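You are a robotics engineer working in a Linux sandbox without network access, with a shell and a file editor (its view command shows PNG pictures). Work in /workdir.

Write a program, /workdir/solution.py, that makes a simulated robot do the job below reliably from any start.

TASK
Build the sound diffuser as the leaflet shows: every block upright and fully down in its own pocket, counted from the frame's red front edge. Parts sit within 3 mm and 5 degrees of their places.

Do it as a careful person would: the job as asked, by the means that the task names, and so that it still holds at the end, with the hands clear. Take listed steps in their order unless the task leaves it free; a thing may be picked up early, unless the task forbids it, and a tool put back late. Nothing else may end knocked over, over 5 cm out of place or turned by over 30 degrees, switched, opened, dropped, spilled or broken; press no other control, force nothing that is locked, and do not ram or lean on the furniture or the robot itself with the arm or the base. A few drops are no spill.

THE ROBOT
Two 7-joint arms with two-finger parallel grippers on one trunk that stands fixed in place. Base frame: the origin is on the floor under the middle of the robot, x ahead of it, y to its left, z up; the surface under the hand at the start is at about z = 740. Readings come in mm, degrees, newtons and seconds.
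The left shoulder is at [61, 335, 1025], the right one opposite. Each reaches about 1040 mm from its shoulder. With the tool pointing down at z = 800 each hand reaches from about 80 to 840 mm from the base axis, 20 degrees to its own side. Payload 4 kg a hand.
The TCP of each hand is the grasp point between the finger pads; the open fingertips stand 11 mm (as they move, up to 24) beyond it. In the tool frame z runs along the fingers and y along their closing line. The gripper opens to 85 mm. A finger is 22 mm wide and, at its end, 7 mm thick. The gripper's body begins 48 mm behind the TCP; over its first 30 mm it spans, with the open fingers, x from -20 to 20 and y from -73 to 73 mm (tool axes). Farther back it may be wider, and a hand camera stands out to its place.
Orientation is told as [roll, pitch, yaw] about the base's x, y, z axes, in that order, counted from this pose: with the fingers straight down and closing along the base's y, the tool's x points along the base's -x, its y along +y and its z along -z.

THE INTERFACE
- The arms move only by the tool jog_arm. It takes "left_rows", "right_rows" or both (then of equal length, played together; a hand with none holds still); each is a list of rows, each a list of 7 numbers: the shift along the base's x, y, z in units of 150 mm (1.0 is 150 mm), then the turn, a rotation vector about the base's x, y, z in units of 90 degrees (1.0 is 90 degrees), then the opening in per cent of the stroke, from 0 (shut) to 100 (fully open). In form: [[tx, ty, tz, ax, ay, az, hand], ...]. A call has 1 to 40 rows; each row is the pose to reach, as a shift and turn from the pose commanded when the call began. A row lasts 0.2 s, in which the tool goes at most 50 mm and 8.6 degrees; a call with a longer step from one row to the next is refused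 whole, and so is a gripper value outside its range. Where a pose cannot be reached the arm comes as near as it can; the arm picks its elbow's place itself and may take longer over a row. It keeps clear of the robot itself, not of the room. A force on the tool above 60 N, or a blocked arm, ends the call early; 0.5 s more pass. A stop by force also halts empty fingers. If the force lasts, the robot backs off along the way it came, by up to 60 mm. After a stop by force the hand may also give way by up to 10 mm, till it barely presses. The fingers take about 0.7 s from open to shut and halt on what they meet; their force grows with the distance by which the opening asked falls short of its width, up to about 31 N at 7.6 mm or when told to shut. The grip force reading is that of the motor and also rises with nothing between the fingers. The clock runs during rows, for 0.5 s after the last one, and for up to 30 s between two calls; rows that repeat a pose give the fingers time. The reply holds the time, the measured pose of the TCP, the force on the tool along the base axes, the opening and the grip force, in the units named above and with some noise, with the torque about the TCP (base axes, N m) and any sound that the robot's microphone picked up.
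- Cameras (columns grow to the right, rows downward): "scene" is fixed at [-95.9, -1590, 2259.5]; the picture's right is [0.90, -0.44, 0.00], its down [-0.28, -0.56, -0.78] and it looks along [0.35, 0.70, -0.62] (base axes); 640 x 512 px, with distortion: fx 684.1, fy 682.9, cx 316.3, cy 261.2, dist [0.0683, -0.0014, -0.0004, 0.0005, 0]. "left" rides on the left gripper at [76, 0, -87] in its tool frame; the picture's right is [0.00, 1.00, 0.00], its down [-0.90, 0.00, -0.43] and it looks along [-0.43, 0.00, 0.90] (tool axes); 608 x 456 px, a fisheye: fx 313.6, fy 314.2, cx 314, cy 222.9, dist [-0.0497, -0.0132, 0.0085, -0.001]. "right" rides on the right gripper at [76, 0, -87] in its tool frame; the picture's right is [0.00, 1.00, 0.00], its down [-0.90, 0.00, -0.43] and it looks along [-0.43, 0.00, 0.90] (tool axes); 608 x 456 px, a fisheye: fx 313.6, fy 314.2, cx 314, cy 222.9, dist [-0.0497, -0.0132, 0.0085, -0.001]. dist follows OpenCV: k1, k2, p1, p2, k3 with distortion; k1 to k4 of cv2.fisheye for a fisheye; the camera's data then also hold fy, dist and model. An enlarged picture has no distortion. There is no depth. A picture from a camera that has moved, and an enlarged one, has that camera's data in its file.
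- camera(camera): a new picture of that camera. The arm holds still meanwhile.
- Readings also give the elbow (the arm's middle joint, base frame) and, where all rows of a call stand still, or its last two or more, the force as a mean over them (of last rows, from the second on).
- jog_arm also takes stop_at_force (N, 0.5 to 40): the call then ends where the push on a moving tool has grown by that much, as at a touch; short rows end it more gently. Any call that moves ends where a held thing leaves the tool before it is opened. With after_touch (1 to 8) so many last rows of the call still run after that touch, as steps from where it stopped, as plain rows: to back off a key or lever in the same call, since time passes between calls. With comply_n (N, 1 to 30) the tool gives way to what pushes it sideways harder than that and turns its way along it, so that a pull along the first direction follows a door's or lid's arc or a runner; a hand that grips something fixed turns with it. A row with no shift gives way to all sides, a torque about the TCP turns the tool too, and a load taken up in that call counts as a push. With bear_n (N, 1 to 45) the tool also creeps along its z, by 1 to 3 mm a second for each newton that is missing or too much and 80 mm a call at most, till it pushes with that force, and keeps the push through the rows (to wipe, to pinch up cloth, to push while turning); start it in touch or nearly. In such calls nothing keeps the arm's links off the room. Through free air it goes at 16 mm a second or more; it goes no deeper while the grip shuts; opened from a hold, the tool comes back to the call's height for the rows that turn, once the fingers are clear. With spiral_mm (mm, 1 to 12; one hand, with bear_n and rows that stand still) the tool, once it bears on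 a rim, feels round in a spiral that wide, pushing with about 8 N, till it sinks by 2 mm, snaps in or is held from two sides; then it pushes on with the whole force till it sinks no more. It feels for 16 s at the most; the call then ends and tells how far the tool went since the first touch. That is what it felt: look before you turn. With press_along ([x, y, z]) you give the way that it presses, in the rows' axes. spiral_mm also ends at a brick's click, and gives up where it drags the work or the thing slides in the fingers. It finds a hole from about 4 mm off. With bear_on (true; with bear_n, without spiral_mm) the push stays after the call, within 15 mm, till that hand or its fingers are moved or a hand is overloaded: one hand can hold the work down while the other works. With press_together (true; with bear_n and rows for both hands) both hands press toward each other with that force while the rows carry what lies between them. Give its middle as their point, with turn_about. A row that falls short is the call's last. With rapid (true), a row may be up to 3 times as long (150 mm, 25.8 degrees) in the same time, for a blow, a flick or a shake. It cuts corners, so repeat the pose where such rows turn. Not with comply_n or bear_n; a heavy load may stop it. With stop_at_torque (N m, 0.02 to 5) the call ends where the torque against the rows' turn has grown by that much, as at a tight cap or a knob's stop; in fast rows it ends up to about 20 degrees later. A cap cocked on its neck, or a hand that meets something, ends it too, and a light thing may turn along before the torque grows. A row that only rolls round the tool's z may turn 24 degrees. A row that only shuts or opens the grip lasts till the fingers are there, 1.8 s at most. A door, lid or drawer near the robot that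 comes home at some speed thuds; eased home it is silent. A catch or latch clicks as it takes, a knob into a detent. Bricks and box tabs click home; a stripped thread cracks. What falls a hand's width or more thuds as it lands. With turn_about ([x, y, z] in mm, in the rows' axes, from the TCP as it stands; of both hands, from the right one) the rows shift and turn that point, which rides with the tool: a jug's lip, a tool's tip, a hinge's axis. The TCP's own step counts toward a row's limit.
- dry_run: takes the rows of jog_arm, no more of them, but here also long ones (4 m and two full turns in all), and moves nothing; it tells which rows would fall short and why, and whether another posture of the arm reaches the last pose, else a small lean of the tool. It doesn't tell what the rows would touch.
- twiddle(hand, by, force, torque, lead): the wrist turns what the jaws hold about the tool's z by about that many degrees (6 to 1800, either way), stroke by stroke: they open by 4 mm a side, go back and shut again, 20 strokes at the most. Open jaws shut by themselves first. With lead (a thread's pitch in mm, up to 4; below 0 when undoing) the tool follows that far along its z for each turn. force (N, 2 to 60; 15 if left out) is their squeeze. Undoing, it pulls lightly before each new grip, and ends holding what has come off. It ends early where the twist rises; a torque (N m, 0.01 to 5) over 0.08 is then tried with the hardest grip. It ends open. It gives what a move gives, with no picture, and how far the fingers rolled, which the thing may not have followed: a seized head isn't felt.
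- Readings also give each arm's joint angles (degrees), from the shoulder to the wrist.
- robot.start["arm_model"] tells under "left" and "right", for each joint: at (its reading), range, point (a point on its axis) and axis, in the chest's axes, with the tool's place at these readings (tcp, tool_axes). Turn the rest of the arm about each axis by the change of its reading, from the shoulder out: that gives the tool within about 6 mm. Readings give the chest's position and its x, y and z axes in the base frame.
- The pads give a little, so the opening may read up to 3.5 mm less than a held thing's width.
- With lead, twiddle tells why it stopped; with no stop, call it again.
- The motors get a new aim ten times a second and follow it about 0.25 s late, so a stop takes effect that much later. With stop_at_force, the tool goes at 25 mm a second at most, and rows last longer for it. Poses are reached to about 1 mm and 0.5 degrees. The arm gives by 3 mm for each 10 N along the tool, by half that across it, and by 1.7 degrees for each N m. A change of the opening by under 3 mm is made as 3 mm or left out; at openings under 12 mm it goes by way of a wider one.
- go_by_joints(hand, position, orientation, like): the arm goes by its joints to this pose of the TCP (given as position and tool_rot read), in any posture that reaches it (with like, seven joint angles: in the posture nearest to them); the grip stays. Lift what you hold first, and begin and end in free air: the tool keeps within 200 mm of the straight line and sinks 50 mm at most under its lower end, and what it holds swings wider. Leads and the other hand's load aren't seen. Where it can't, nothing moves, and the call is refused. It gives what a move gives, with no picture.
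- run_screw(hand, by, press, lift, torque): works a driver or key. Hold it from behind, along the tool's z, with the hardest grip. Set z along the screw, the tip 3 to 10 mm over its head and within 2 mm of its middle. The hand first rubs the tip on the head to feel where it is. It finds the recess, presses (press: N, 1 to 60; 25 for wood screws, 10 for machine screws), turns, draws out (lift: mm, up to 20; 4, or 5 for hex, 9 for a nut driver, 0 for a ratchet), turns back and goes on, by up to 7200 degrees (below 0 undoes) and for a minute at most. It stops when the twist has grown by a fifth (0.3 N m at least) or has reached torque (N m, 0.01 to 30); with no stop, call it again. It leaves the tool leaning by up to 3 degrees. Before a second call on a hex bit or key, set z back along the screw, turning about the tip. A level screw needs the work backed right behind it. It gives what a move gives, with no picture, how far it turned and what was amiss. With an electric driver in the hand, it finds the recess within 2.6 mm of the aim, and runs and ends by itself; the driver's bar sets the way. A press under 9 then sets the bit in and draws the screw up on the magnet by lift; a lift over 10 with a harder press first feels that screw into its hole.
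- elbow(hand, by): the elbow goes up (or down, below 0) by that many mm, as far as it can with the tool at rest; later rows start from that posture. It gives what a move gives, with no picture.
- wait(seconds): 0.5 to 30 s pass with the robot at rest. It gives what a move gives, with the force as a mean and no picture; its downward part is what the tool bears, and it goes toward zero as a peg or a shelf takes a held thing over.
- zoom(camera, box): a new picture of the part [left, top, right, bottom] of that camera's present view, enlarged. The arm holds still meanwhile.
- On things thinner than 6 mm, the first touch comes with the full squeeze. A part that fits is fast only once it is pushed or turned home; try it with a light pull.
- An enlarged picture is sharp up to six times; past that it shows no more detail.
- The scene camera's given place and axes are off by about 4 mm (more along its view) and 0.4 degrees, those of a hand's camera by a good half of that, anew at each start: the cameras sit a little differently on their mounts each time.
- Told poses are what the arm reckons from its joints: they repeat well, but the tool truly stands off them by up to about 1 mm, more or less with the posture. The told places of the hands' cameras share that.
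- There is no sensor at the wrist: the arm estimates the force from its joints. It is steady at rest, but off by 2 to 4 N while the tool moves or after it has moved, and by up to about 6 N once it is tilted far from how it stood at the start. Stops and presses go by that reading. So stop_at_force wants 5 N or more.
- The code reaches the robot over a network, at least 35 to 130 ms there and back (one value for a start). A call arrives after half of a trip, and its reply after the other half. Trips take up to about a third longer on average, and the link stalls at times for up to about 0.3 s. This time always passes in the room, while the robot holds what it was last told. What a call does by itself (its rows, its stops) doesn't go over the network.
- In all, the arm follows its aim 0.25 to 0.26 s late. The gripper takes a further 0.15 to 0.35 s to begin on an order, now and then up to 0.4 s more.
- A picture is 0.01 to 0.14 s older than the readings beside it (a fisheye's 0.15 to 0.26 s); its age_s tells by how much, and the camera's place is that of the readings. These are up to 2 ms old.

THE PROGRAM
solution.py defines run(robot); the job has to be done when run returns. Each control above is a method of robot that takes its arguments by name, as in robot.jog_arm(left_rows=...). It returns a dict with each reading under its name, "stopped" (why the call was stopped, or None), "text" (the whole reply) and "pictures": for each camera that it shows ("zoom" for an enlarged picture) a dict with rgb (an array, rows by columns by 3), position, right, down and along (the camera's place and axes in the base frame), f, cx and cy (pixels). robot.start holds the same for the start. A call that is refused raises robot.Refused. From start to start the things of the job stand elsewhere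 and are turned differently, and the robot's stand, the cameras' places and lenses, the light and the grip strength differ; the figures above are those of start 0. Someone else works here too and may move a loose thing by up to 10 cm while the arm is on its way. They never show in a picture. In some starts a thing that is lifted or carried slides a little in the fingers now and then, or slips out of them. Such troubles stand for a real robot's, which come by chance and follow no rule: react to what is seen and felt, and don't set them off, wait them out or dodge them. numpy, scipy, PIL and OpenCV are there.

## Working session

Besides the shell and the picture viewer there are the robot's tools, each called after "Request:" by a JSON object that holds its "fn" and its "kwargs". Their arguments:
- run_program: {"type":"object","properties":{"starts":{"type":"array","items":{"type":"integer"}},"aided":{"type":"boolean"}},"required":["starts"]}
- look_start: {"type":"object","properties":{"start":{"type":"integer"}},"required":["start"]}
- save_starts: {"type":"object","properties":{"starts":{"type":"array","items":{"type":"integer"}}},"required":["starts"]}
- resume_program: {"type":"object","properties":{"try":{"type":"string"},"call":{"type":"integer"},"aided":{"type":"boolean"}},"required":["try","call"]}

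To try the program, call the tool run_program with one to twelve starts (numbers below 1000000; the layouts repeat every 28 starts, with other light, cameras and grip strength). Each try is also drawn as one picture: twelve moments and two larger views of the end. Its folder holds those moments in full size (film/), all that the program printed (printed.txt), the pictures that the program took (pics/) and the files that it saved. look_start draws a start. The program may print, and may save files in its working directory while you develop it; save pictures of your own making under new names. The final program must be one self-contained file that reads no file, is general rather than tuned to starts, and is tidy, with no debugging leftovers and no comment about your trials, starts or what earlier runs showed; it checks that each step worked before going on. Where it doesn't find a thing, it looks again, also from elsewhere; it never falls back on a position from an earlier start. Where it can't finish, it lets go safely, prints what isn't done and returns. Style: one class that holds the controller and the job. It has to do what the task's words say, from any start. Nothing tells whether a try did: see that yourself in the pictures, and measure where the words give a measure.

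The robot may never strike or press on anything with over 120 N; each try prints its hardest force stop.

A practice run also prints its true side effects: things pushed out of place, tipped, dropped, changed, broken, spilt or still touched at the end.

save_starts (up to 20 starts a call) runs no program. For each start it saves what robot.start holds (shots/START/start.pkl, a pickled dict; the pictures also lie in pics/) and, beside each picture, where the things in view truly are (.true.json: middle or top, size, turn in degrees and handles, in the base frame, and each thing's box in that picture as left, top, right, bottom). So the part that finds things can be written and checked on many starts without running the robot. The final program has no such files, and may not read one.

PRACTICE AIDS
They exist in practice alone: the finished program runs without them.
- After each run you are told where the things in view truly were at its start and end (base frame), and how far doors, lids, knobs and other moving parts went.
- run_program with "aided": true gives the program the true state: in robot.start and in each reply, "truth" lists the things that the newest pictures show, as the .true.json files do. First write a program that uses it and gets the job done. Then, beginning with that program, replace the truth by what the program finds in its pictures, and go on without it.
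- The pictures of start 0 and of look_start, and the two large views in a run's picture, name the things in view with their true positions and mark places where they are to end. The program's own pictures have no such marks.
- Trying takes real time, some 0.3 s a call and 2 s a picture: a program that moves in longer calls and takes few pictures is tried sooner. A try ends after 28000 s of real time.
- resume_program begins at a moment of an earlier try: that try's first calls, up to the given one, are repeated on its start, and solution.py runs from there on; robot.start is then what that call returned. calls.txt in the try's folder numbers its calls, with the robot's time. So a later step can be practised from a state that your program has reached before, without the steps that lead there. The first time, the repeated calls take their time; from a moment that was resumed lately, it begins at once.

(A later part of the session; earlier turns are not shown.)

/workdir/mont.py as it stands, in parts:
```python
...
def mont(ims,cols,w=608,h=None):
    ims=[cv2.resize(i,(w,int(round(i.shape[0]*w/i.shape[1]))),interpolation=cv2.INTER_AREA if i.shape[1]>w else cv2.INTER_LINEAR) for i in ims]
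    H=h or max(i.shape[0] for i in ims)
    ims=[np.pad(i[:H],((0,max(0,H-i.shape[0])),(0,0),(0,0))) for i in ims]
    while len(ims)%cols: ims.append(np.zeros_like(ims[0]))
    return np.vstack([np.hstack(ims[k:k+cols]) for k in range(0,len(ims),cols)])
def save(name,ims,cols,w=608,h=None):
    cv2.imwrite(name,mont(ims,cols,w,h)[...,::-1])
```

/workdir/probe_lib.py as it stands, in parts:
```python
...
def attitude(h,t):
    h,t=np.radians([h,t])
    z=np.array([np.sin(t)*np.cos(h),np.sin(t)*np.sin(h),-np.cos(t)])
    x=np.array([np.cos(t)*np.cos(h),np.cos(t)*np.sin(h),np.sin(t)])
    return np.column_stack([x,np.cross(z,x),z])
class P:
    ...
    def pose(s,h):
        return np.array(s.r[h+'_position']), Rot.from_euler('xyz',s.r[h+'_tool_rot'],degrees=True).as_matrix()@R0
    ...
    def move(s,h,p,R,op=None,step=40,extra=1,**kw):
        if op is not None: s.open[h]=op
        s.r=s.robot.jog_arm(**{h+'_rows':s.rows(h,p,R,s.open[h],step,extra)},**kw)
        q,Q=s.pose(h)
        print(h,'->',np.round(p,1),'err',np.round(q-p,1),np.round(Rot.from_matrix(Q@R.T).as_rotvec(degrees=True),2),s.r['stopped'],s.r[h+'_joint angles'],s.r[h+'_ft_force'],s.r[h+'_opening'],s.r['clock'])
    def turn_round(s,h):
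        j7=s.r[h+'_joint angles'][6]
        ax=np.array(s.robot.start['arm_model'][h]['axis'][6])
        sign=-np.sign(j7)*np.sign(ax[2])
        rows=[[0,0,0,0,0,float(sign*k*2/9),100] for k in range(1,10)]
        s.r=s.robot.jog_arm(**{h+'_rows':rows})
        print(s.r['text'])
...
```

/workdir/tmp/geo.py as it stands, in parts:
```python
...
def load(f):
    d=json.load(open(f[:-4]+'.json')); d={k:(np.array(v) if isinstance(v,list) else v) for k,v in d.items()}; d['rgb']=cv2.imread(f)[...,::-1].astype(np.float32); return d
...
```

```bash
cd /workdir; python3 - <<'EOF'
import re
t=open('runs/005_start2/printed.txt').read().split('\n')
i=[k for k,l in enumerate(t) if l.startswith('touch')][0]
for l in t[i-1:i+6]: print(l[:110])
for k,l in enumerate(t):
    if l.startswith(('==','down','[(')): print(l[:200])
    elif 'stopped' in l: print('   ',l[:60],l[l.find('stopped'):][:90],l[-32:])
k=[k for k,l in enumerate(t) if l.startswith('==')][6]
for l in t[k:k+14]: print(re.sub(r'\[[^\]]*,[^\]]*,[^\]]*,[^\]]*\]','',l)[:170])
EOF
python3 -c "
import pickle,mont
L=pickle.load(open('runs/005_start2/log.pkl','rb'))
print(len(L))
mont.save('tmp/a.png',[L[9*k+i]['pic']['rgb'] for k in (2,3,7) for i in (1,4,6,7)],4,440)
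"
```

```text
right -> [ 400 -330  750] err [ 0.3 -0.2 12.1] [-0.1 -0.2 -0. ] stopped in row 9 (right hand): the force on th
touch [400.5, -330.2, 762.1] [-1.1, -0.5, 0.4] 40.5
right -> [ 400 -330  900] err [-0.8  0.  -0.4] [ 0.1  0.1 -0. ] None [36.4, 19.4, 46.9, 119.8, -19.0, 48.3, 21
right -> [ 400 -330  900] err [0.8 0.5 0.6] [-0.   0.1  0. ] None [36.4, 19.6, 46.8, 119.4, -19.0, 48.7, 21.6]
right -> [ 400 -330  900] err [ 0.5 -0.4 -0.3] [-0.   0.1  0. ] None [36.8, 19.7, 47.5, 119.6, -19.5, 48.5, 22
right -> [ 400 -330  900] err [-0.9  0.2 -0.2] [-0.2 -0.4 -0. ] None [37.4, 19.3, 47.7, 120.2, -19.1, 47.8, 21
right -> [ 400 -330  900] err [ 0.3 -0.5 -0.4] [-0.   0.1  0. ] None [36.7, 19.7, 47.5, 119.6, -19.5, 48.5, 22
    right -> [ 400 -330  750] err [ 0.3 -0.2 12.1] [-0.1 -0.2 -0 stopped in row 9 (right hand): the force on the tool changed by as much as was asked; the  3.0] [-1.0, -0.6, 0.8] 40.5 13.3
== block cream diffuser block [432.0, -389.0, 757.0] tilt 25 off (0, 0)
    right -> [474.8 129.6 794.1] err [ 0.3 -0.1  5.6] [ 0.   0.  stopped in row 13 (right hand): the force on the tool changed by as much as was asked; the 9.5] [-0.9, -0.1, 1.5] 40.0 39.9
down [0.4 0.  1.6] [-0.5, -0.3, 0.8] [-0.12, 0.05, 0.04]
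[([537.0, 33.0, 755.0], -94.0, 0), ([481.0, 129.0, 775.0], 177.0, 0)] [481.56862447 129.100794   755.        ]
== block cream diffuser block [498.0, -251.0, 757.0] tilt 35 off (0, 0)
    right -> [597.2 -63.4 793.6] err [ 0.3 -0.1  7.3] [ 0.07 -0. stopped in row 12 (right hand): the force on the tool changed by as much as was asked; the -6.5] [-0.7, 0.9, 1.3] 40.0 63.8
down [ 0.3 -0.1  3.3] [-0.3, 1.0, 0.7] [-0.04, 0.06, 0.0]
[([536.0, 33.0, 755.0], -94.0, 0), ([606.0, -64.0, 775.0], -94.0, 0)] [606.39727224 -64.07738463 755.        ]
== block orange diffuser block [403.0, -230.0, 768.0] tilt 15 off (1.5, 0)
    right -> [472.6  37.6 815.8] err [-0.6 -0.   6.3] [-0.1  -0. stopped in row 12 (right hand): the force on the tool changed by as much as was asked; the 9.1] [-1.6, -0.1, 1.7] 40.0 86.4
down [-0.6  0.2  2.3] [-1.2, 0.1, 1.2] [0.06, 0.01, 0.11]
[([537.0, 33.0, 755.0], -94.0, 0), ([475.0, 38.0, 786.0], -94.0, 0)] [476.65102888  37.32490137 755.        ]
== block orange diffuser block [498.0, -155.0, 768.0] tilt 45 off (0, 1.5)
    right -> [457.5 -52.2 814.3] err [-0.5 -0.9 13.7] [-0.21  0. stopped in row 8 (right hand): the force on the tool changed by as much as was asked; the  2] [-2.4, -0.4, -0.6] 40.0 113.5
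down [-0.4 -0.8  9.7] [-2.6, -0.7, -1.8] [-0.09, 0.22, 0.0]
[([537.0, 33.0, 755.0], -94.0, 0), ([468.0, -54.0, 786.0], -94.0, 0)] [468.7334333  -52.95099125 755.        ]
== block orange diffuser block [589.0, -150.0, 768.0] tilt 25 off (2.5, 0)
    right -> [615.  119.9 816.1] err [ 0.8  0.4 17.7] [-0.2  -0. stopped in row 8 (right hand): the force on the tool changed by as much as was asked; the  0.9] [-1.0, 0.1, 1.7] 40.0 135.2
down [ 0.8  0.3 13.6] [-0.5, 0.4, 0.7] [-0.02, 0.13, -0.02]
[([537.0, 33.0, 755.0], -94.0, 0), ([618.0, 120.0, 786.0], -94.0, 0)] [621.7324634  119.47440062 755.        ]
== block orange diffuser block [568.0, -231.0, 768.0] tilt 25 off (0, 2.5)
    right -> [606.1  30.7 816.1] err [ 0.3 -1.5 14.5] [-0.09  0. stopped in row 9 (right hand): the force on the tool changed by as much as was asked; the  4.7] [-1.9, 1.3, 0.4] 40.0 157.6
down [ 0.4 -1.3 10.9] [-3.4, -0.1, 0.1] [-0.38, -0.12, -0.01]
[([537.0, 33.0, 755.0], -94.0, 0), ([612.0, 28.0, 786.0], -94.0, 0)] [612.81486782  30.198508   755.        ]
== block teal diffuser block [693.0, -367.0, 779.0] tilt 25 off (3.5, 0)
    right -> [521.   80.5 838.1] err [ 0.5  0.8 17.8] [ 0.2   0. stopped in row 8 (right hand): the force on the tool changed by as much as was asked; the  4.4] [-2.2, 0.5, 0.7] 40.0 180.6
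down [-0.2  0.  13.7] [-0.9, 1.4, 0.4] [-0.08, 0.1, -0.08]
[([537.0, 33.0, 755.0], -94.0, 0)] [527.74777299  80.00404989 755.        ]
== block teal diffuser block [596.0, -293.0, 779.0] tilt 25 off (0, 0)
    right -> [557.  -14.5 838.1] err [0.1 0.1 6.9] [-0.19 -0.19  stopped in row 13 (right hand): the force on the tool changed by as much as was asked; the 2.3] [-1.5, 1.3, 1.2] 40.0 203.5
down [0.1 0.1 2.9] [-1.9, 1.1, 0.9] [-0.11, -0.13, 0.12]
[([537.0, 33.0, 755.0], -94.0, 0), ([563.0, -15.0, 797.0], -94.0, 0)] [563.71812372 -14.98064052 755.        ]
== block teal diffuser block [693.0, -367.0, 779.0] tilt 25 off (3.5, 0)
right -> [ 686.3 -367.2  920. ] err [ 0.3 -0.2  0.5] [-0.27 -0.11 -0.03] None  [-2.9, 1.0, -0.9] 60.1 165.0
right -> [ 686.3 -367.2  881.1] err [-0.5  0.5 -0.8] [ 0.27  0.01 -0.07] None  [-1.5, 0.7, 0.8] 60.1 166.0
right -> [ 686.3 -367.2  826.1] err [0.6 0.2 0.1] [-0.18 -0.11  0.02] None  [-0.9, 1.8, 0.4] 60.1 167.8
right -> [ 686.3 -367.2  826.1] err [-0.3 -0.6  0.1] [-0.27 -0.11  0.07] None  [-1.6, 1.7, 0.7] 40.0 169.3
right -> [ 686.3 -367.2  948. ] err [0.2 0.5 0.8] [0.45 0.11 0.01] None  [-0.8, 0.9, -0.5] 40.0 171.0
right -> [521.   80.5 948. ] err [0.4 0.  0.2] [-0.1  -0.09 -0.24] None  [-0.3, 1.1, 0.0] 40.0 174.4
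right -> [521.   80.5 912.1] err [-0.9 -0.1 -0.5] [-0.09  0.01  0.16] None  [-1.8, 1.1, -0.6] 40.0 175.4
right -> [521.   80.5 862.1] err [-0.2  0.  -0.6] [-0.18  0.01  0.22] None  [-1.4, 0.3, -0.1] 40.0 177.2
right -> [521.   80.5 862.1] err [ 0.3 -0.2 -0.3] [-0.18  0.01 -0.28] None  [-1.5, 0.6, -0.2] 40.0 178.2
right -> [521.   80.5 838.1] err [ 0.5  0.8 17.8] [ 0.2   0.29 -0.32] stopped in row 8 (right hand): the force on the tool changed by as much as was asked; the commanded 
down [-0.2  0.  13.7] [-0.9, 1.4, 0.4] [-0.08, 0.1, -0.08]
right -> [520.8  80.5 855.8] err [0.  0.1 0. ] [0. 0. 0.] None  [-0.9, 1.4, 0.3] 53.2 183.4
right -> [521.   80.5 920. ] err [ 0.3 -0.6  0. ] [ 0.36 -0.02  0.27] None  [-1.2, 0.8, 0.0] 53.2 184.6
72
```

View /workdir/tmp/a.png

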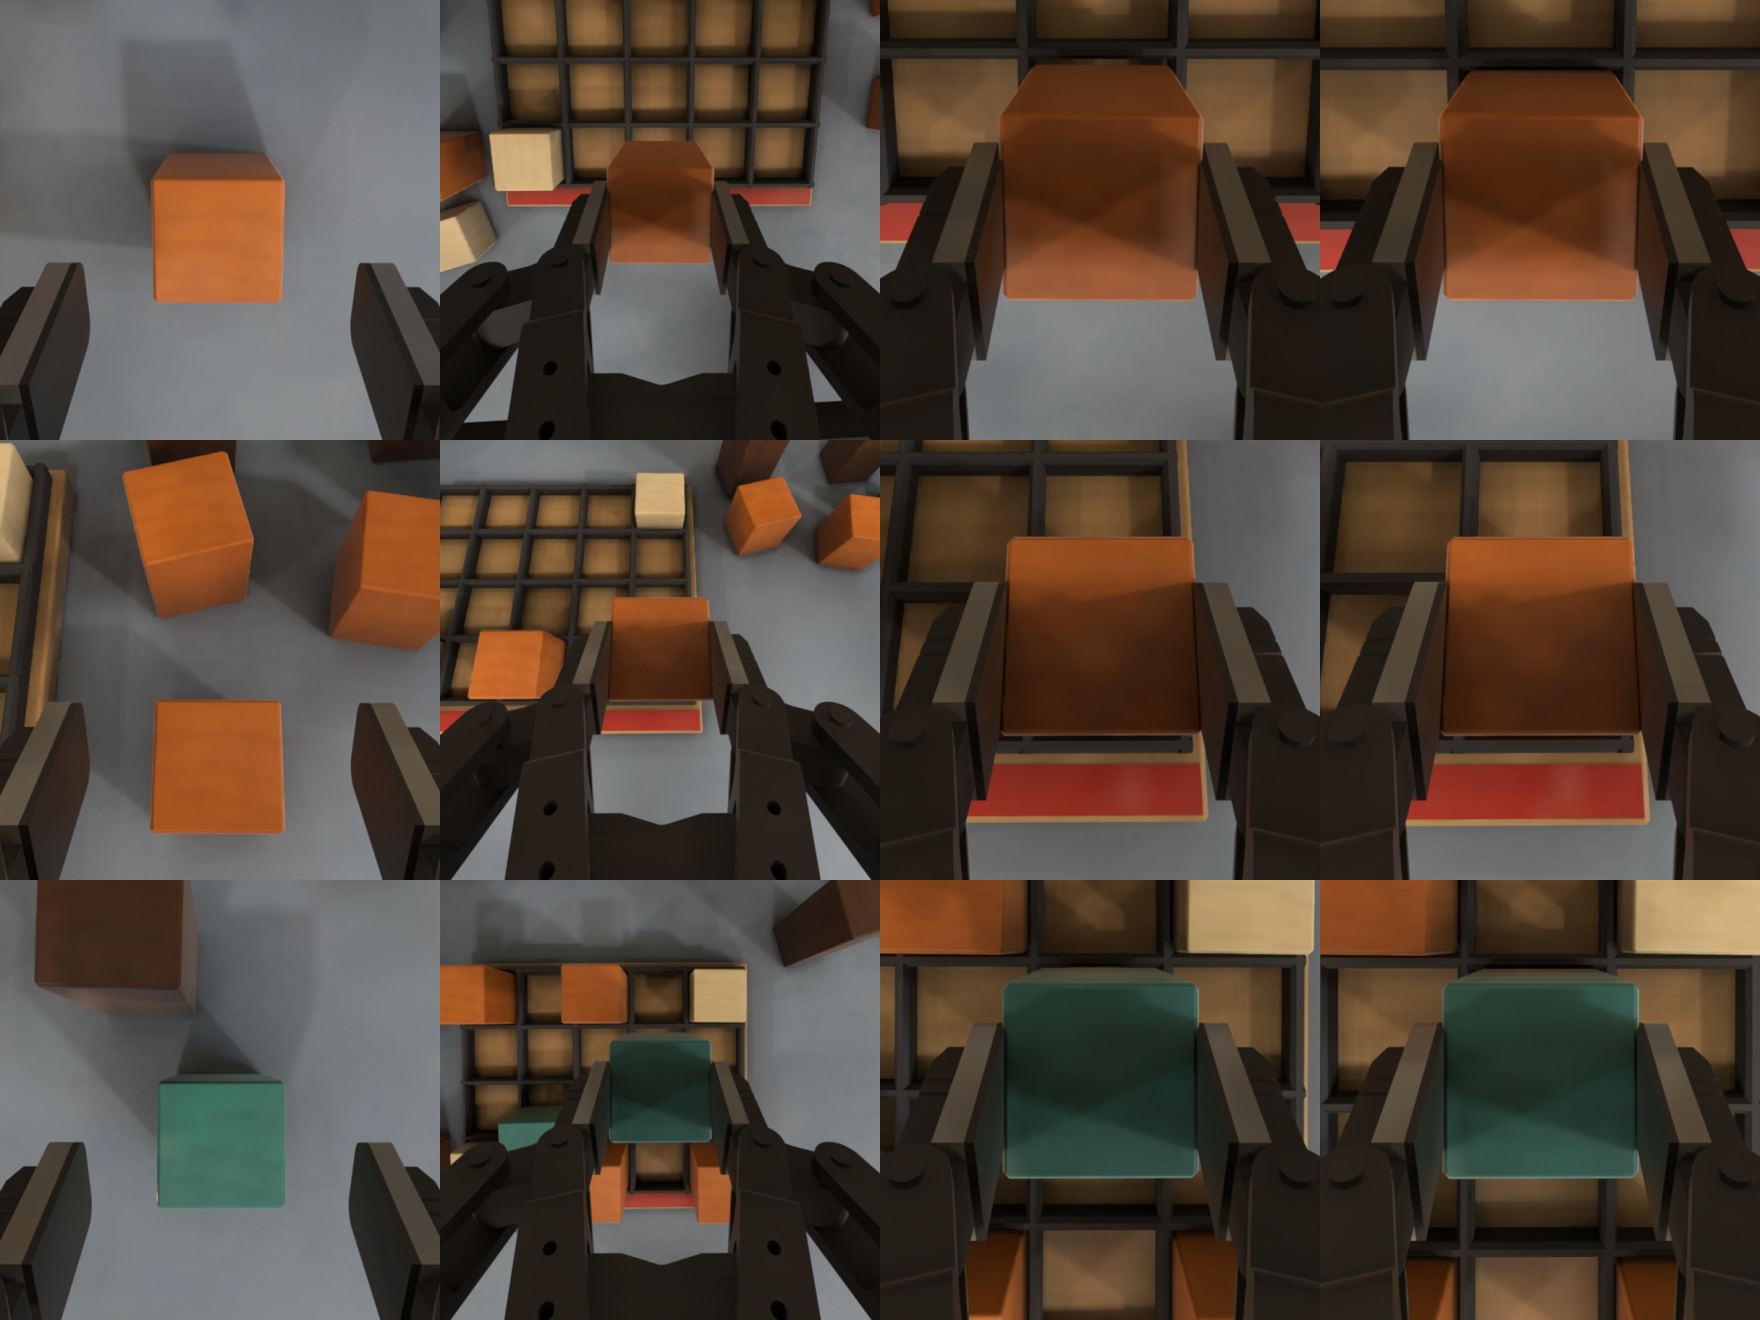

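```bash
cd /workdir; cat probe_lib.py > solution.py; cat >> solution.py <<'EOF'
def run(robot):
    s=P(robot)
    T=robot.start['truth']
    fr=[t for t in T if 'frame' in t['name']][0]
    c=np.array(fr['centre']); F=Rot.from_euler('z',-93.7,degrees=True).as_matrix()
    g=np.array([543.5,32.8,755])
    for h,sg in(('left',1),('right',-1)):
        s.move(h,[450,sg*420,1030],s.pose(h)[1])
    h='right'
    s.turn_round(h)
    s.move(h,[500,-330,950],attitude(0,25))
    p0,Ra=s.pose(h)
    for ax in (0,2,5):
      for k in range(10):
        row=[0,0,0,0,0,0,100]; row[ax]=0.3/150 if ax<3 else 0.15/90
        s.r=robot.jog_arm(right_rows=[row,row])
        p,R=s.pose(h); print('#',ax,k,np.round(p-p0,1),np.round(Rot.from_matrix(R@Ra.T).as_rotvec(degrees=True),1))
    b=[t for t in T if t['centre'][:2]==[596,-293]][0]
    t=25;H=78
    hd=(b['yaw']+45)%90-45; hf=-3.7
    def tcp(xy,top,hd):
        R=attitude(hd,t); d=18-10*np.sin(np.radians(t))
        return np.array([xy[0],xy[1],top-d])+np.array([np.cos(np.radians(hd)),np.sin(np.radians(hd)),0])*d/2*np.tan(np.radians(t))-22*R[:,2],R
    p,R=tcp(b['centre'],740+H,hd)
    s.move(h,[p[0],p[1],920],R,op=70)
    s.move(h,p,R,step=15)
    s.move(h,p,R,op=0,extra=3)
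    s.move(h,[p[0],p[1],870+H],R)
    def frame():
        r=robot.zoom(camera='right',box=[204,30,424,250])
        return [(x['centre'],x['yaw'],x['tilt']) for x in r['truth'] if 'frame' in x['name'] or x['centre'][2]>785]
    for mode in('stop20','comply','spiral'):
      for off in((0,0),(1.7,0),(0,1.7),(-1.7,-1.7),(3,0)):
        q=g+F@[46,23,0]+[*off,0]
        p,R=tcp(q,758+H,hf)
        if mode=='stop20' and off==(0,0): s.move(h,[p[0],p[1],870+H],R)
        s.move(h,p+[0,0,17],R,step=15)
        e0=s.pose(h)[0]-p; t0=s.r['clock']
        if mode=='stop20': s.move(h,p+[0,0,-4],R,step=2,stop_at_force=18,extra=0)
        if mode=='comply': s.move(h,p+[0,0,-1],R,step=2,comply_n=4,extra=0)
        if mode=='spiral': s.r=robot.jog_arm(right_rows=[[0,0,0,0,0,0,0]]*3,bear_n=12,spiral_mm=4,press_along=[0,0,-1])
        st=s.r['stopped']; tx=[l for l in s.r['text'].split('\n') if not l.startswith(('left','right_','chest','clock','right joints'))]
        s.r=robot.wait(seconds=0.5); print('#',mode,off,np.round(e0,1),'->',np.round(s.pose(h)[0]-p,1),s.r[h+'_ft_force'],round(s.r['clock']-t0,1),str(tx)[:230])
        s.move(h,s.pose(h)[0]+[0,0,20],R,step=10)
        print('#     ',frame())
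    s.save()
EOF
```

```text
(no output)
```

Request:
{"fn": "run_program", "kwargs": {"starts": [2], "aided": true}}

```text
start 2: the program ran to its end; ended at 175 s after 114 calls; force stops 0; side effects: sky teal is still touched; picture: runs/006_start2/film.png
truly, at the start (base frame, mm): diffuser frame middle [537.0, 33.0, 755.0], turned -94.0 degrees; cream diffuser block middle [415.0, 209.0, 757.0], turned -76.0 degrees; cream diffuser block middle [432.0, -389.0, 757.0], turned 135.0 degrees; cream diffuser block middle [585.0, 479.0, 757.0], turned -105.0 degrees; cream diffuser block middle [498.0, -251.0, 757.0], turned -83.0 degrees; orange diffuser block middle [403.0, -230.0, 768.0], turned -124.0 degrees; orange diffuser block middle [498.0, -155.0, 768.0], turned -94.0 degrees; cream diffuser block middle [500.0, 338.0, 757.0], turned -104.0 degrees; orange diffuser block middle [480.0, 204.0, 768.0], turned -4.0 degrees; orange diffuser block middle [589.0, -150.0, 768.0], turned -79.0 degrees; teal diffuser block middle [627.0, 330.0, 779.0], turned 175.0 degrees; teal diffuser block middle [594.0, 224.0, 779.0], turned -92.0 degrees; orange diffuser block middle [568.0, -231.0, 768.0], turned -103.0 degrees; teal diffuser block middle [608.0, 396.0, 779.0], turned -92.0 degrees; teal diffuser block middle [693.0, -367.0, 779.0], turned -88.0 degrees; teal diffuser block middle [596.0, -293.0, 779.0], turned -88.0 degrees
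truly, at the end (base frame, mm): diffuser frame middle [534.0, 27.0, 755.0], turned -94.0 degrees; cream diffuser block middle [415.0, 209.0, 757.0], turned -76.0 degrees; cream diffuser block middle [432.0, -389.0, 757.0], turned 135.0 degrees; cream diffuser block middle [585.0, 479.0, 757.0], turned -105.0 degrees; cream diffuser block middle [498.0, -251.0, 757.0], turned -83.0 degrees; orange diffuser block middle [403.0, -230.0, 768.0], turned -124.0 degrees; orange diffuser block middle [498.0, -155.0, 768.0], turned -94.0 degrees; cream diffuser block middle [500.0, 338.0, 757.0], turned -104.0 degrees; orange diffuser block middle [480.0, 204.0, 768.0], turned -4.0 degrees; orange diffuser block middle [589.0, -150.0, 768.0], turned -79.0 degrees; teal diffuser block middle [627.0, 330.0, 779.0], turned 175.0 degrees; teal diffuser block middle [594.0, 224.0, 779.0], turned -92.0 degrees; orange diffuser block middle [568.0, -231.0, 768.0], turned -103.0 degrees; teal diffuser block middle [608.0, 396.0, 779.0], turned -92.0 degrees; teal diffuser block middle [693.0, -367.0, 779.0], turned -88.0 degrees; teal diffuser block middle [567.0, -18.0, 825.0], turned -94.0 degrees
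 0.01  0.1  -0.3 ] None [70.1, 45.5, 48.1, 96.0, -30.1, 32.7, -18.7] [-1.3, 0.4, -1.0] 40.0 116.3
#      [([536.0, 32.0, 755.0], -94.0, 0), ([563.0, -15.0, 817.0], -94.0, 0)]
right -> [559.1 -14.2 859.2] err [ 0.3 -0.5 -0.4] [0.01 0.1  0.2 ] None [69.7, 45.5, 47.6, 96.0, -30.1, 32.4, -18.1] [-1.7, 0.5, -0.9] 40.0 117.4
# spiral (1.7, 0) [ 0.3 -0.5 16.6] -> [-0.7 -0.9 -2. ] [-0.9, 1.0, 0.2] 4.4 ['the right tool went since the first touch: [-0.5, -0.6, -9.9]', 'stopped in row 3 (right hand): it sank and bears again, or is held from two sides; the commanded pose is now the measured one']
right -> [558.4 -15.1 860.2] err [-0.1 -0.2 -0.2] [-0.01 -0.1  -0.3 ] None [69.9, 45.4, 47.7, 96.1, -29.5, 32.3, -19.1] [-1.9, -0.2, -2.0] 40.0 123.0
#      [([536.0, 32.0, 755.0], -94.0, 0), ([563.0, -15.0, 817.0], -94.0, 0)]
right -> [557.4 -12.5 859.2] err [-0.   0.6  0.2] [-0.01 -0.1   0.2 ] None [70.0, 45.4, 47.4, 96.0, -29.5, 32.2, -18.9] [-1.8, -0.4, -0.2] 40.0 124.1
# spiral (0, 1.7) [-0.   0.6 17.2] -> [-0.9 -2.7 -2.6] [-2.1, -0.5, 1.1] 6.9 ['the right tool went since the first touch: [-1.6, -2.5, -12.5]', 'stopped in row 3 (right hand): it sank and bears again, or is held from two sides; the commanded pose is now the measured one']
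right -> [556.5 -15.2 859.6] err [-0.2  0.3  0. ] [ 0.01  0.1  -0.1 ] None [69.8, 45.0, 47.1, 96.4, -28.9, 32.1, -19.5] [-1.5, -0.2, -1.4] 40.0 132.2
#      [([535.0, 32.0, 755.0], -94.0, 0), ([560.0, -15.0, 817.0], -94.0, 1)]
right -> [555.7 -15.9 859.2] err [ 0.2 -0.3  0.2] [ 0.01  0.1  -0.1 ] None [69.7, 45.0, 47.1, 96.6, -28.9, 31.9, -19.4] [-0.9, 0.4, -0.6] 40.0 133.3
# spiral (-1.7, -1.7) [ 0.2 -0.3 17.2] -> [ 4.4 -1.6 -5.1] [0.2, 7.2, 5.4] 19.5 ['the right tool went since the first touch: [3.6, -1.8, -2.5]']
right -> [560.1 -17.5 857.1] err [-1.4 -5.2 -3.5] [-0.85  0.96 -0.32] None [68.0, 45.3, 45.6, 95.9, -27.1, 32.5, -20.3] [-1.4, 0.8, -2.0] 40.0 154.1
#      [([534.0, 27.0, 755.0], -94.0, 0), ([561.0, -23.0, 814.0], -94.0, 3)]
right -> [560.4 -14.2 859.2] err [ 0.1  0.8 -0.5] [-0.18  0.01  0.22] None [68.6, 45.1, 45.6, 95.5, -27.1, 32.0, -20.6] [-0.3, 0.9, -2.0] 40.0 155.2
# spiral (3, 0) [ 0.1  0.8 16.5] -> [4.9 1.  5.4] [-1.4, 4.5, 8.2] 18.9 ['the right tool went since the first touch: [4.0, 0.4, -1.3]']
right -> [565.3 -13.2 867.6] err [-1.1 -4.5 -5.2] [-0.43  0.33 -0.41] None [67.7, 44.7, 45.1, 94.7, -25.4, 32.9, -22.1] [-1.4, 0.6, -1.3] 40.0 175.3
#      [([534.0, 27.0, 755.0], -94.0, 0), ([567.0, -18.0, 825.0], -94.0, 4)]
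```

```bash
cd /workdir; grep '^#' $(ls -d runs/* | tail -1)/printed.txt | cut -c1-300
```

```text
# 0 0 [-0.2  0.   0. ] [-0.   0.   0.1]
# 0 1 [-0.1  0.  -0.1] [-0.   0.   0.1]
# 0 2 [-0.1  0.   0. ] [-0.   0.   0.1]
# 0 3 [ 1.2  0.4 -0.2] [-0.   0.   0.1]
# 0 4 [ 1.2  0.5 -0.1] [-0.   0.   0.1]
# 0 5 [ 1.2  0.5 -0.2] [-0.   0.   0.1]
# 0 6 [ 1.7  0.2 -0.2] [-0.   0.1  0.1]
# 0 7 [1.6 0.3 0. ] [-0.   0.   0.1]
# 0 8 [2.7 0.1 0. ] [-0.   0.   0.1]
# 0 9 [2.7 0.1 0.1] [-0.   0.   0.1]
# 2 0 [2.7 0.1 0.1] [-0.   0.   0.1]
# 2 1 [ 2.7 -0.1  1.2] [-0.   0.   0.1]
# 2 2 [ 2.6 -0.1  1.2] [-0.   0.   0.1]
# 2 3 [ 2.6 -0.1  1.2] [-0.   0.   0.1]
# 2 4 [ 2.6 -0.1  1.2] [-0.   0.   0.1]
# 2 5 [ 2.7 -0.1  2.1] [-0.   0.   0.1]
# 2 6 [ 2.6 -0.2  2.1] [-0.   0.   0.1]
# 2 7 [ 2.6 -0.1  2.1] [-0.   0.   0.1]
# 2 8 [2.6 0.  3. ] [-0.   0.   0.1]
# 2 9 [2.6 0.  2.9] [-0.   0.   0.1]
# 5 0 [2.6 0.  3. ] [-0.   0.   0.1]
# 5 1 [2.6 0.  3. ] [-0.   0.   0.1]
# 5 2 [ 2.6 -0.1  2.9] [-0.   0.   0.5]
# 5 3 [ 2.6 -0.1  3. ] [ 0.  -0.   0.6]
# 5 4 [ 2.6 -0.1  2.9] [ 0.  -0.   0.6]
# 5 5 [ 2.6 -0.1  3. ] [ 0.  -0.   0.6]
# 5 6 [ 2.6 -0.1  3. ] [-0.   0.   1.1]
# 5 7 [ 2.6 -0.1  3. ] [-0.   0.   1.1]
# 5 8 [ 2.6 -0.1  2.9] [-0.   0.   1.1]
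# 5 9 [ 2.6 -0.2  3. ] [-0.  -0.   1.5]
# stop20 (0, 0) [-0.  -0.4 16.9] -> [ 0.3 -0.5  1.5] [-4.4, -0.6, 9.4] 3.9 []
#      [([536.0, 33.0, 755.0], -94.0, 0), ([562.0, -15.0, 812.0], -94.0, 1)]
# stop20 (1.7, 0) [ 0.9  0.3 17.5] -> [-0.4  0.3  1.6] [-4.8, -0.6, 11.5] 3.9 []
#      [([536.0, 33.0, 755.0], -94.0, 0), ([564.0, -15.0, 811.0], -93.0, 1)]
# stop20 (0, 1.7) [-0.1  0.2 16.4] -> [ 0.2 -0.3  1.5] [-2.8, -4.2, 10.3] 3.9 []
#      [([536.0, 34.0, 755.0], -94.0, 0), ([563.0, -12.0, 812.0], -94.0, 1)]
# stop20 (-1.7, -1.7) [-0.  -0.2 17.5] -> [ 0.2  0.1 11.5] [-1.0, 1.7, 0.0] 3.7 ["stopped in row 10 (right hand): the force on the tool changed by as much as was asked; the commanded pose now lies on the row's line, as far along as the tool got"]
#      [([536.0, 34.0, 755.0], -94.0, 0), ([560.0, -18.0, 828.0], -95.0, 3)]
# stop20 (3, 0) [-0.4 -0.3 16.2] -> [ 0.3 -1.3 11.8] [-0.8, 1.4, 0.5] 3.7 ["stopped in row 10 (right hand): the force on the tool changed by as much as was asked; the commanded pose now lies on the row's line, as far along as the tool got"]
#      [([536.0, 34.0, 755.0], -94.0, 0), ([564.0, -17.0, 828.0], -94.0, 3)]
# comply (0, 0) [-0.2  0.6 17.5] -> [-0.2  2.5  9.6] [-6.6, 0.9, 17.8] 3.7 []
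#      [([536.0, 34.0, 755.0], -94.0, 0), ([561.0, -17.0, 817.0], -95.0, 3)]
# comply (1.7, 0) [-0.   0.2 16.3] -> [0.3 1.8 9.2] [-4.9, 0.9, 17.2] 3.5 []
#      [([536.0, 34.0, 755.0], -94.0, 0), ([564.0, -16.0, 817.0], -94.0, 3)]
# comply (0, 1.7) [-0.6  0.6 16.7] -> [-0.   0.4 -0.6] [-0.4, 1.9, 1.5] 3.5 []
#      [([536.0, 34.0, 755.0], -94.0, 0), ([563.0, -14.0, 818.0], -94.0, 2)]
# comply (-1.7, -1.7) [-0.   0.4 16.8] -> [ 0.1  1.2 -0.7] [0.3, 3.0, 0.9] 3.5 []
#      [([535.0, 32.0, 755.0], -94.0, 0), ([561.0, -17.0, 817.0], -94.0, 2)]
# comply (3, 0) [ 0.8 -0.  17.3] -> [-0.   0.5  9.6] [-4.6, -1.8, 18.3] 3.7 []
#      [([535.0, 32.0, 755.0], -94.0, 0), ([565.0, -14.0, 818.0], -94.0, 1)]
# spiral (0, 0) [-0.3  0.1 16.9] -> [ 0.6 -0.9 -1.9] [-2.1, 0.3, 1.1] 4.2 ['the right tool went since the first touch: [0.4, -0.5, -9.7]', 'stopped in row 3 (right hand): it sank and bears again, or is held from two sides; the commanded pose is now the measured one']
#      [([536.0, 32.0, 755.0], -94.0, 0), ([563.0, -15.0, 817.0], -94.0, 0)]
# spiral (1.7, 0) [ 0.3 -0.5 16.6] -> [-0.7 -0.9 -2. ] [-0.9, 1.0, 0.2] 4.4 ['the right tool went since the first touch: [-0.5, -0.6, -9.9]', 'stopped in row 3 (right hand): it sank and bears again, or is held from two sides; the commanded pose is now the measured one']
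#      [([536.0, 32.0, 755.0], -94.0, 0), ([563.0, -15.0, 817.0], -94.0, 0)]
# spiral (0, 1.7) [-0.   0.6 17.2] -> [-0.9 -2.7 -2.6] [-2.1, -0.5, 1.1] 6.9 ['the right tool went since the first touch: [-1.6, -2.5, -12.5]', 'stopped in row 3 (right hand): it sank and bears again, or is held from two sides; the commanded pose is now the measured one']
#      [([535.0, 32.0, 755.0], -94.0, 0), ([560.0, -15.0, 817.0], -94.0, 1)]
# spiral (-1.7, -1.7) [ 0.2 -0.3 17.2] -> [ 4.4 -1.6 -5.1] [0.2, 7.2, 5.4] 19.5 ['the right tool went since the first touch: [3.6, -1.8, -2.5]']
#      [([534.0, 27.0, 755.0], -94.0, 0), ([561.0, -23.0, 814.0], -94.0, 3)]
# spiral (3, 0) [ 0.1  0.8 16.5] -> [4.9 1.  5.4] [-1.4, 4.5, 8.2] 18.9 ['the right tool went since the first touch: [4.0, 0.4, -1.3]']
#      [([534.0, 27.0, 755.0], -94.0, 0), ([567.0, -18.0, 825.0], -94.0, 4)]
```

```bash
cd /workdir
cat > tmp/col.py <<'EOF'
import sys; sys.path.insert(0,'.')
import pickle,cv2,numpy as np,json
from probe_lib import project
from scipy.spatial.transform import Rotation as Rot
items=[]
for i in range(14):
    d=pickle.load(open(f'shots/{i}/start.pkl','rb'))
    for c in('left','right'):
        items.append((d['pictures'][c],json.load(open(f'shots/{i}/pics/000_{c}.true.json'))['things']))
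for f in('runs/003_start1','runs/003_start3','runs/005_start2'):
    items+=[(l['pic'],l['truth']) for l in pickle.load(open(f+'/log.pkl','rb')) if l['cam']!='scene']
W=900; im=np.full((W,2*W,3),255,np.uint8)
col={'cream':(0,200,200),'orange':(0,100,255),'teal':(130,130,0),'floor':(255,0,255),'red':(0,0,255),'all':(200,200,200)}
def plot(rgb,c,r=2):
    l=np.log(np.array(rgb,float)+4)
    cv2.circle(im,(int(W*0.4+(l[0]-l[1])*300),int(W*0.25-(l[2]-l[1])*400)),r,c,-1)
    cv2.circle(im,(int(W*1.4+(l[0]-l[1])*300),int(W-np.max(rgb)*3.4)),r,c,-1)
rng=np.random.default_rng(0)
for pic,T in items:
    b=cv2.blur(pic['rgb'],(5,5)); H,Wd=b.shape[:2]
    for _ in range(500): 
        v=b[rng.integers(H),rng.integers(Wd)]; plot(v,tuple(int(x) for x in v[::-1]),1)
cv2.imwrite('tmp/a.png',im)
EOF
python3 tmp/col.py
```

```text
(no output)
```

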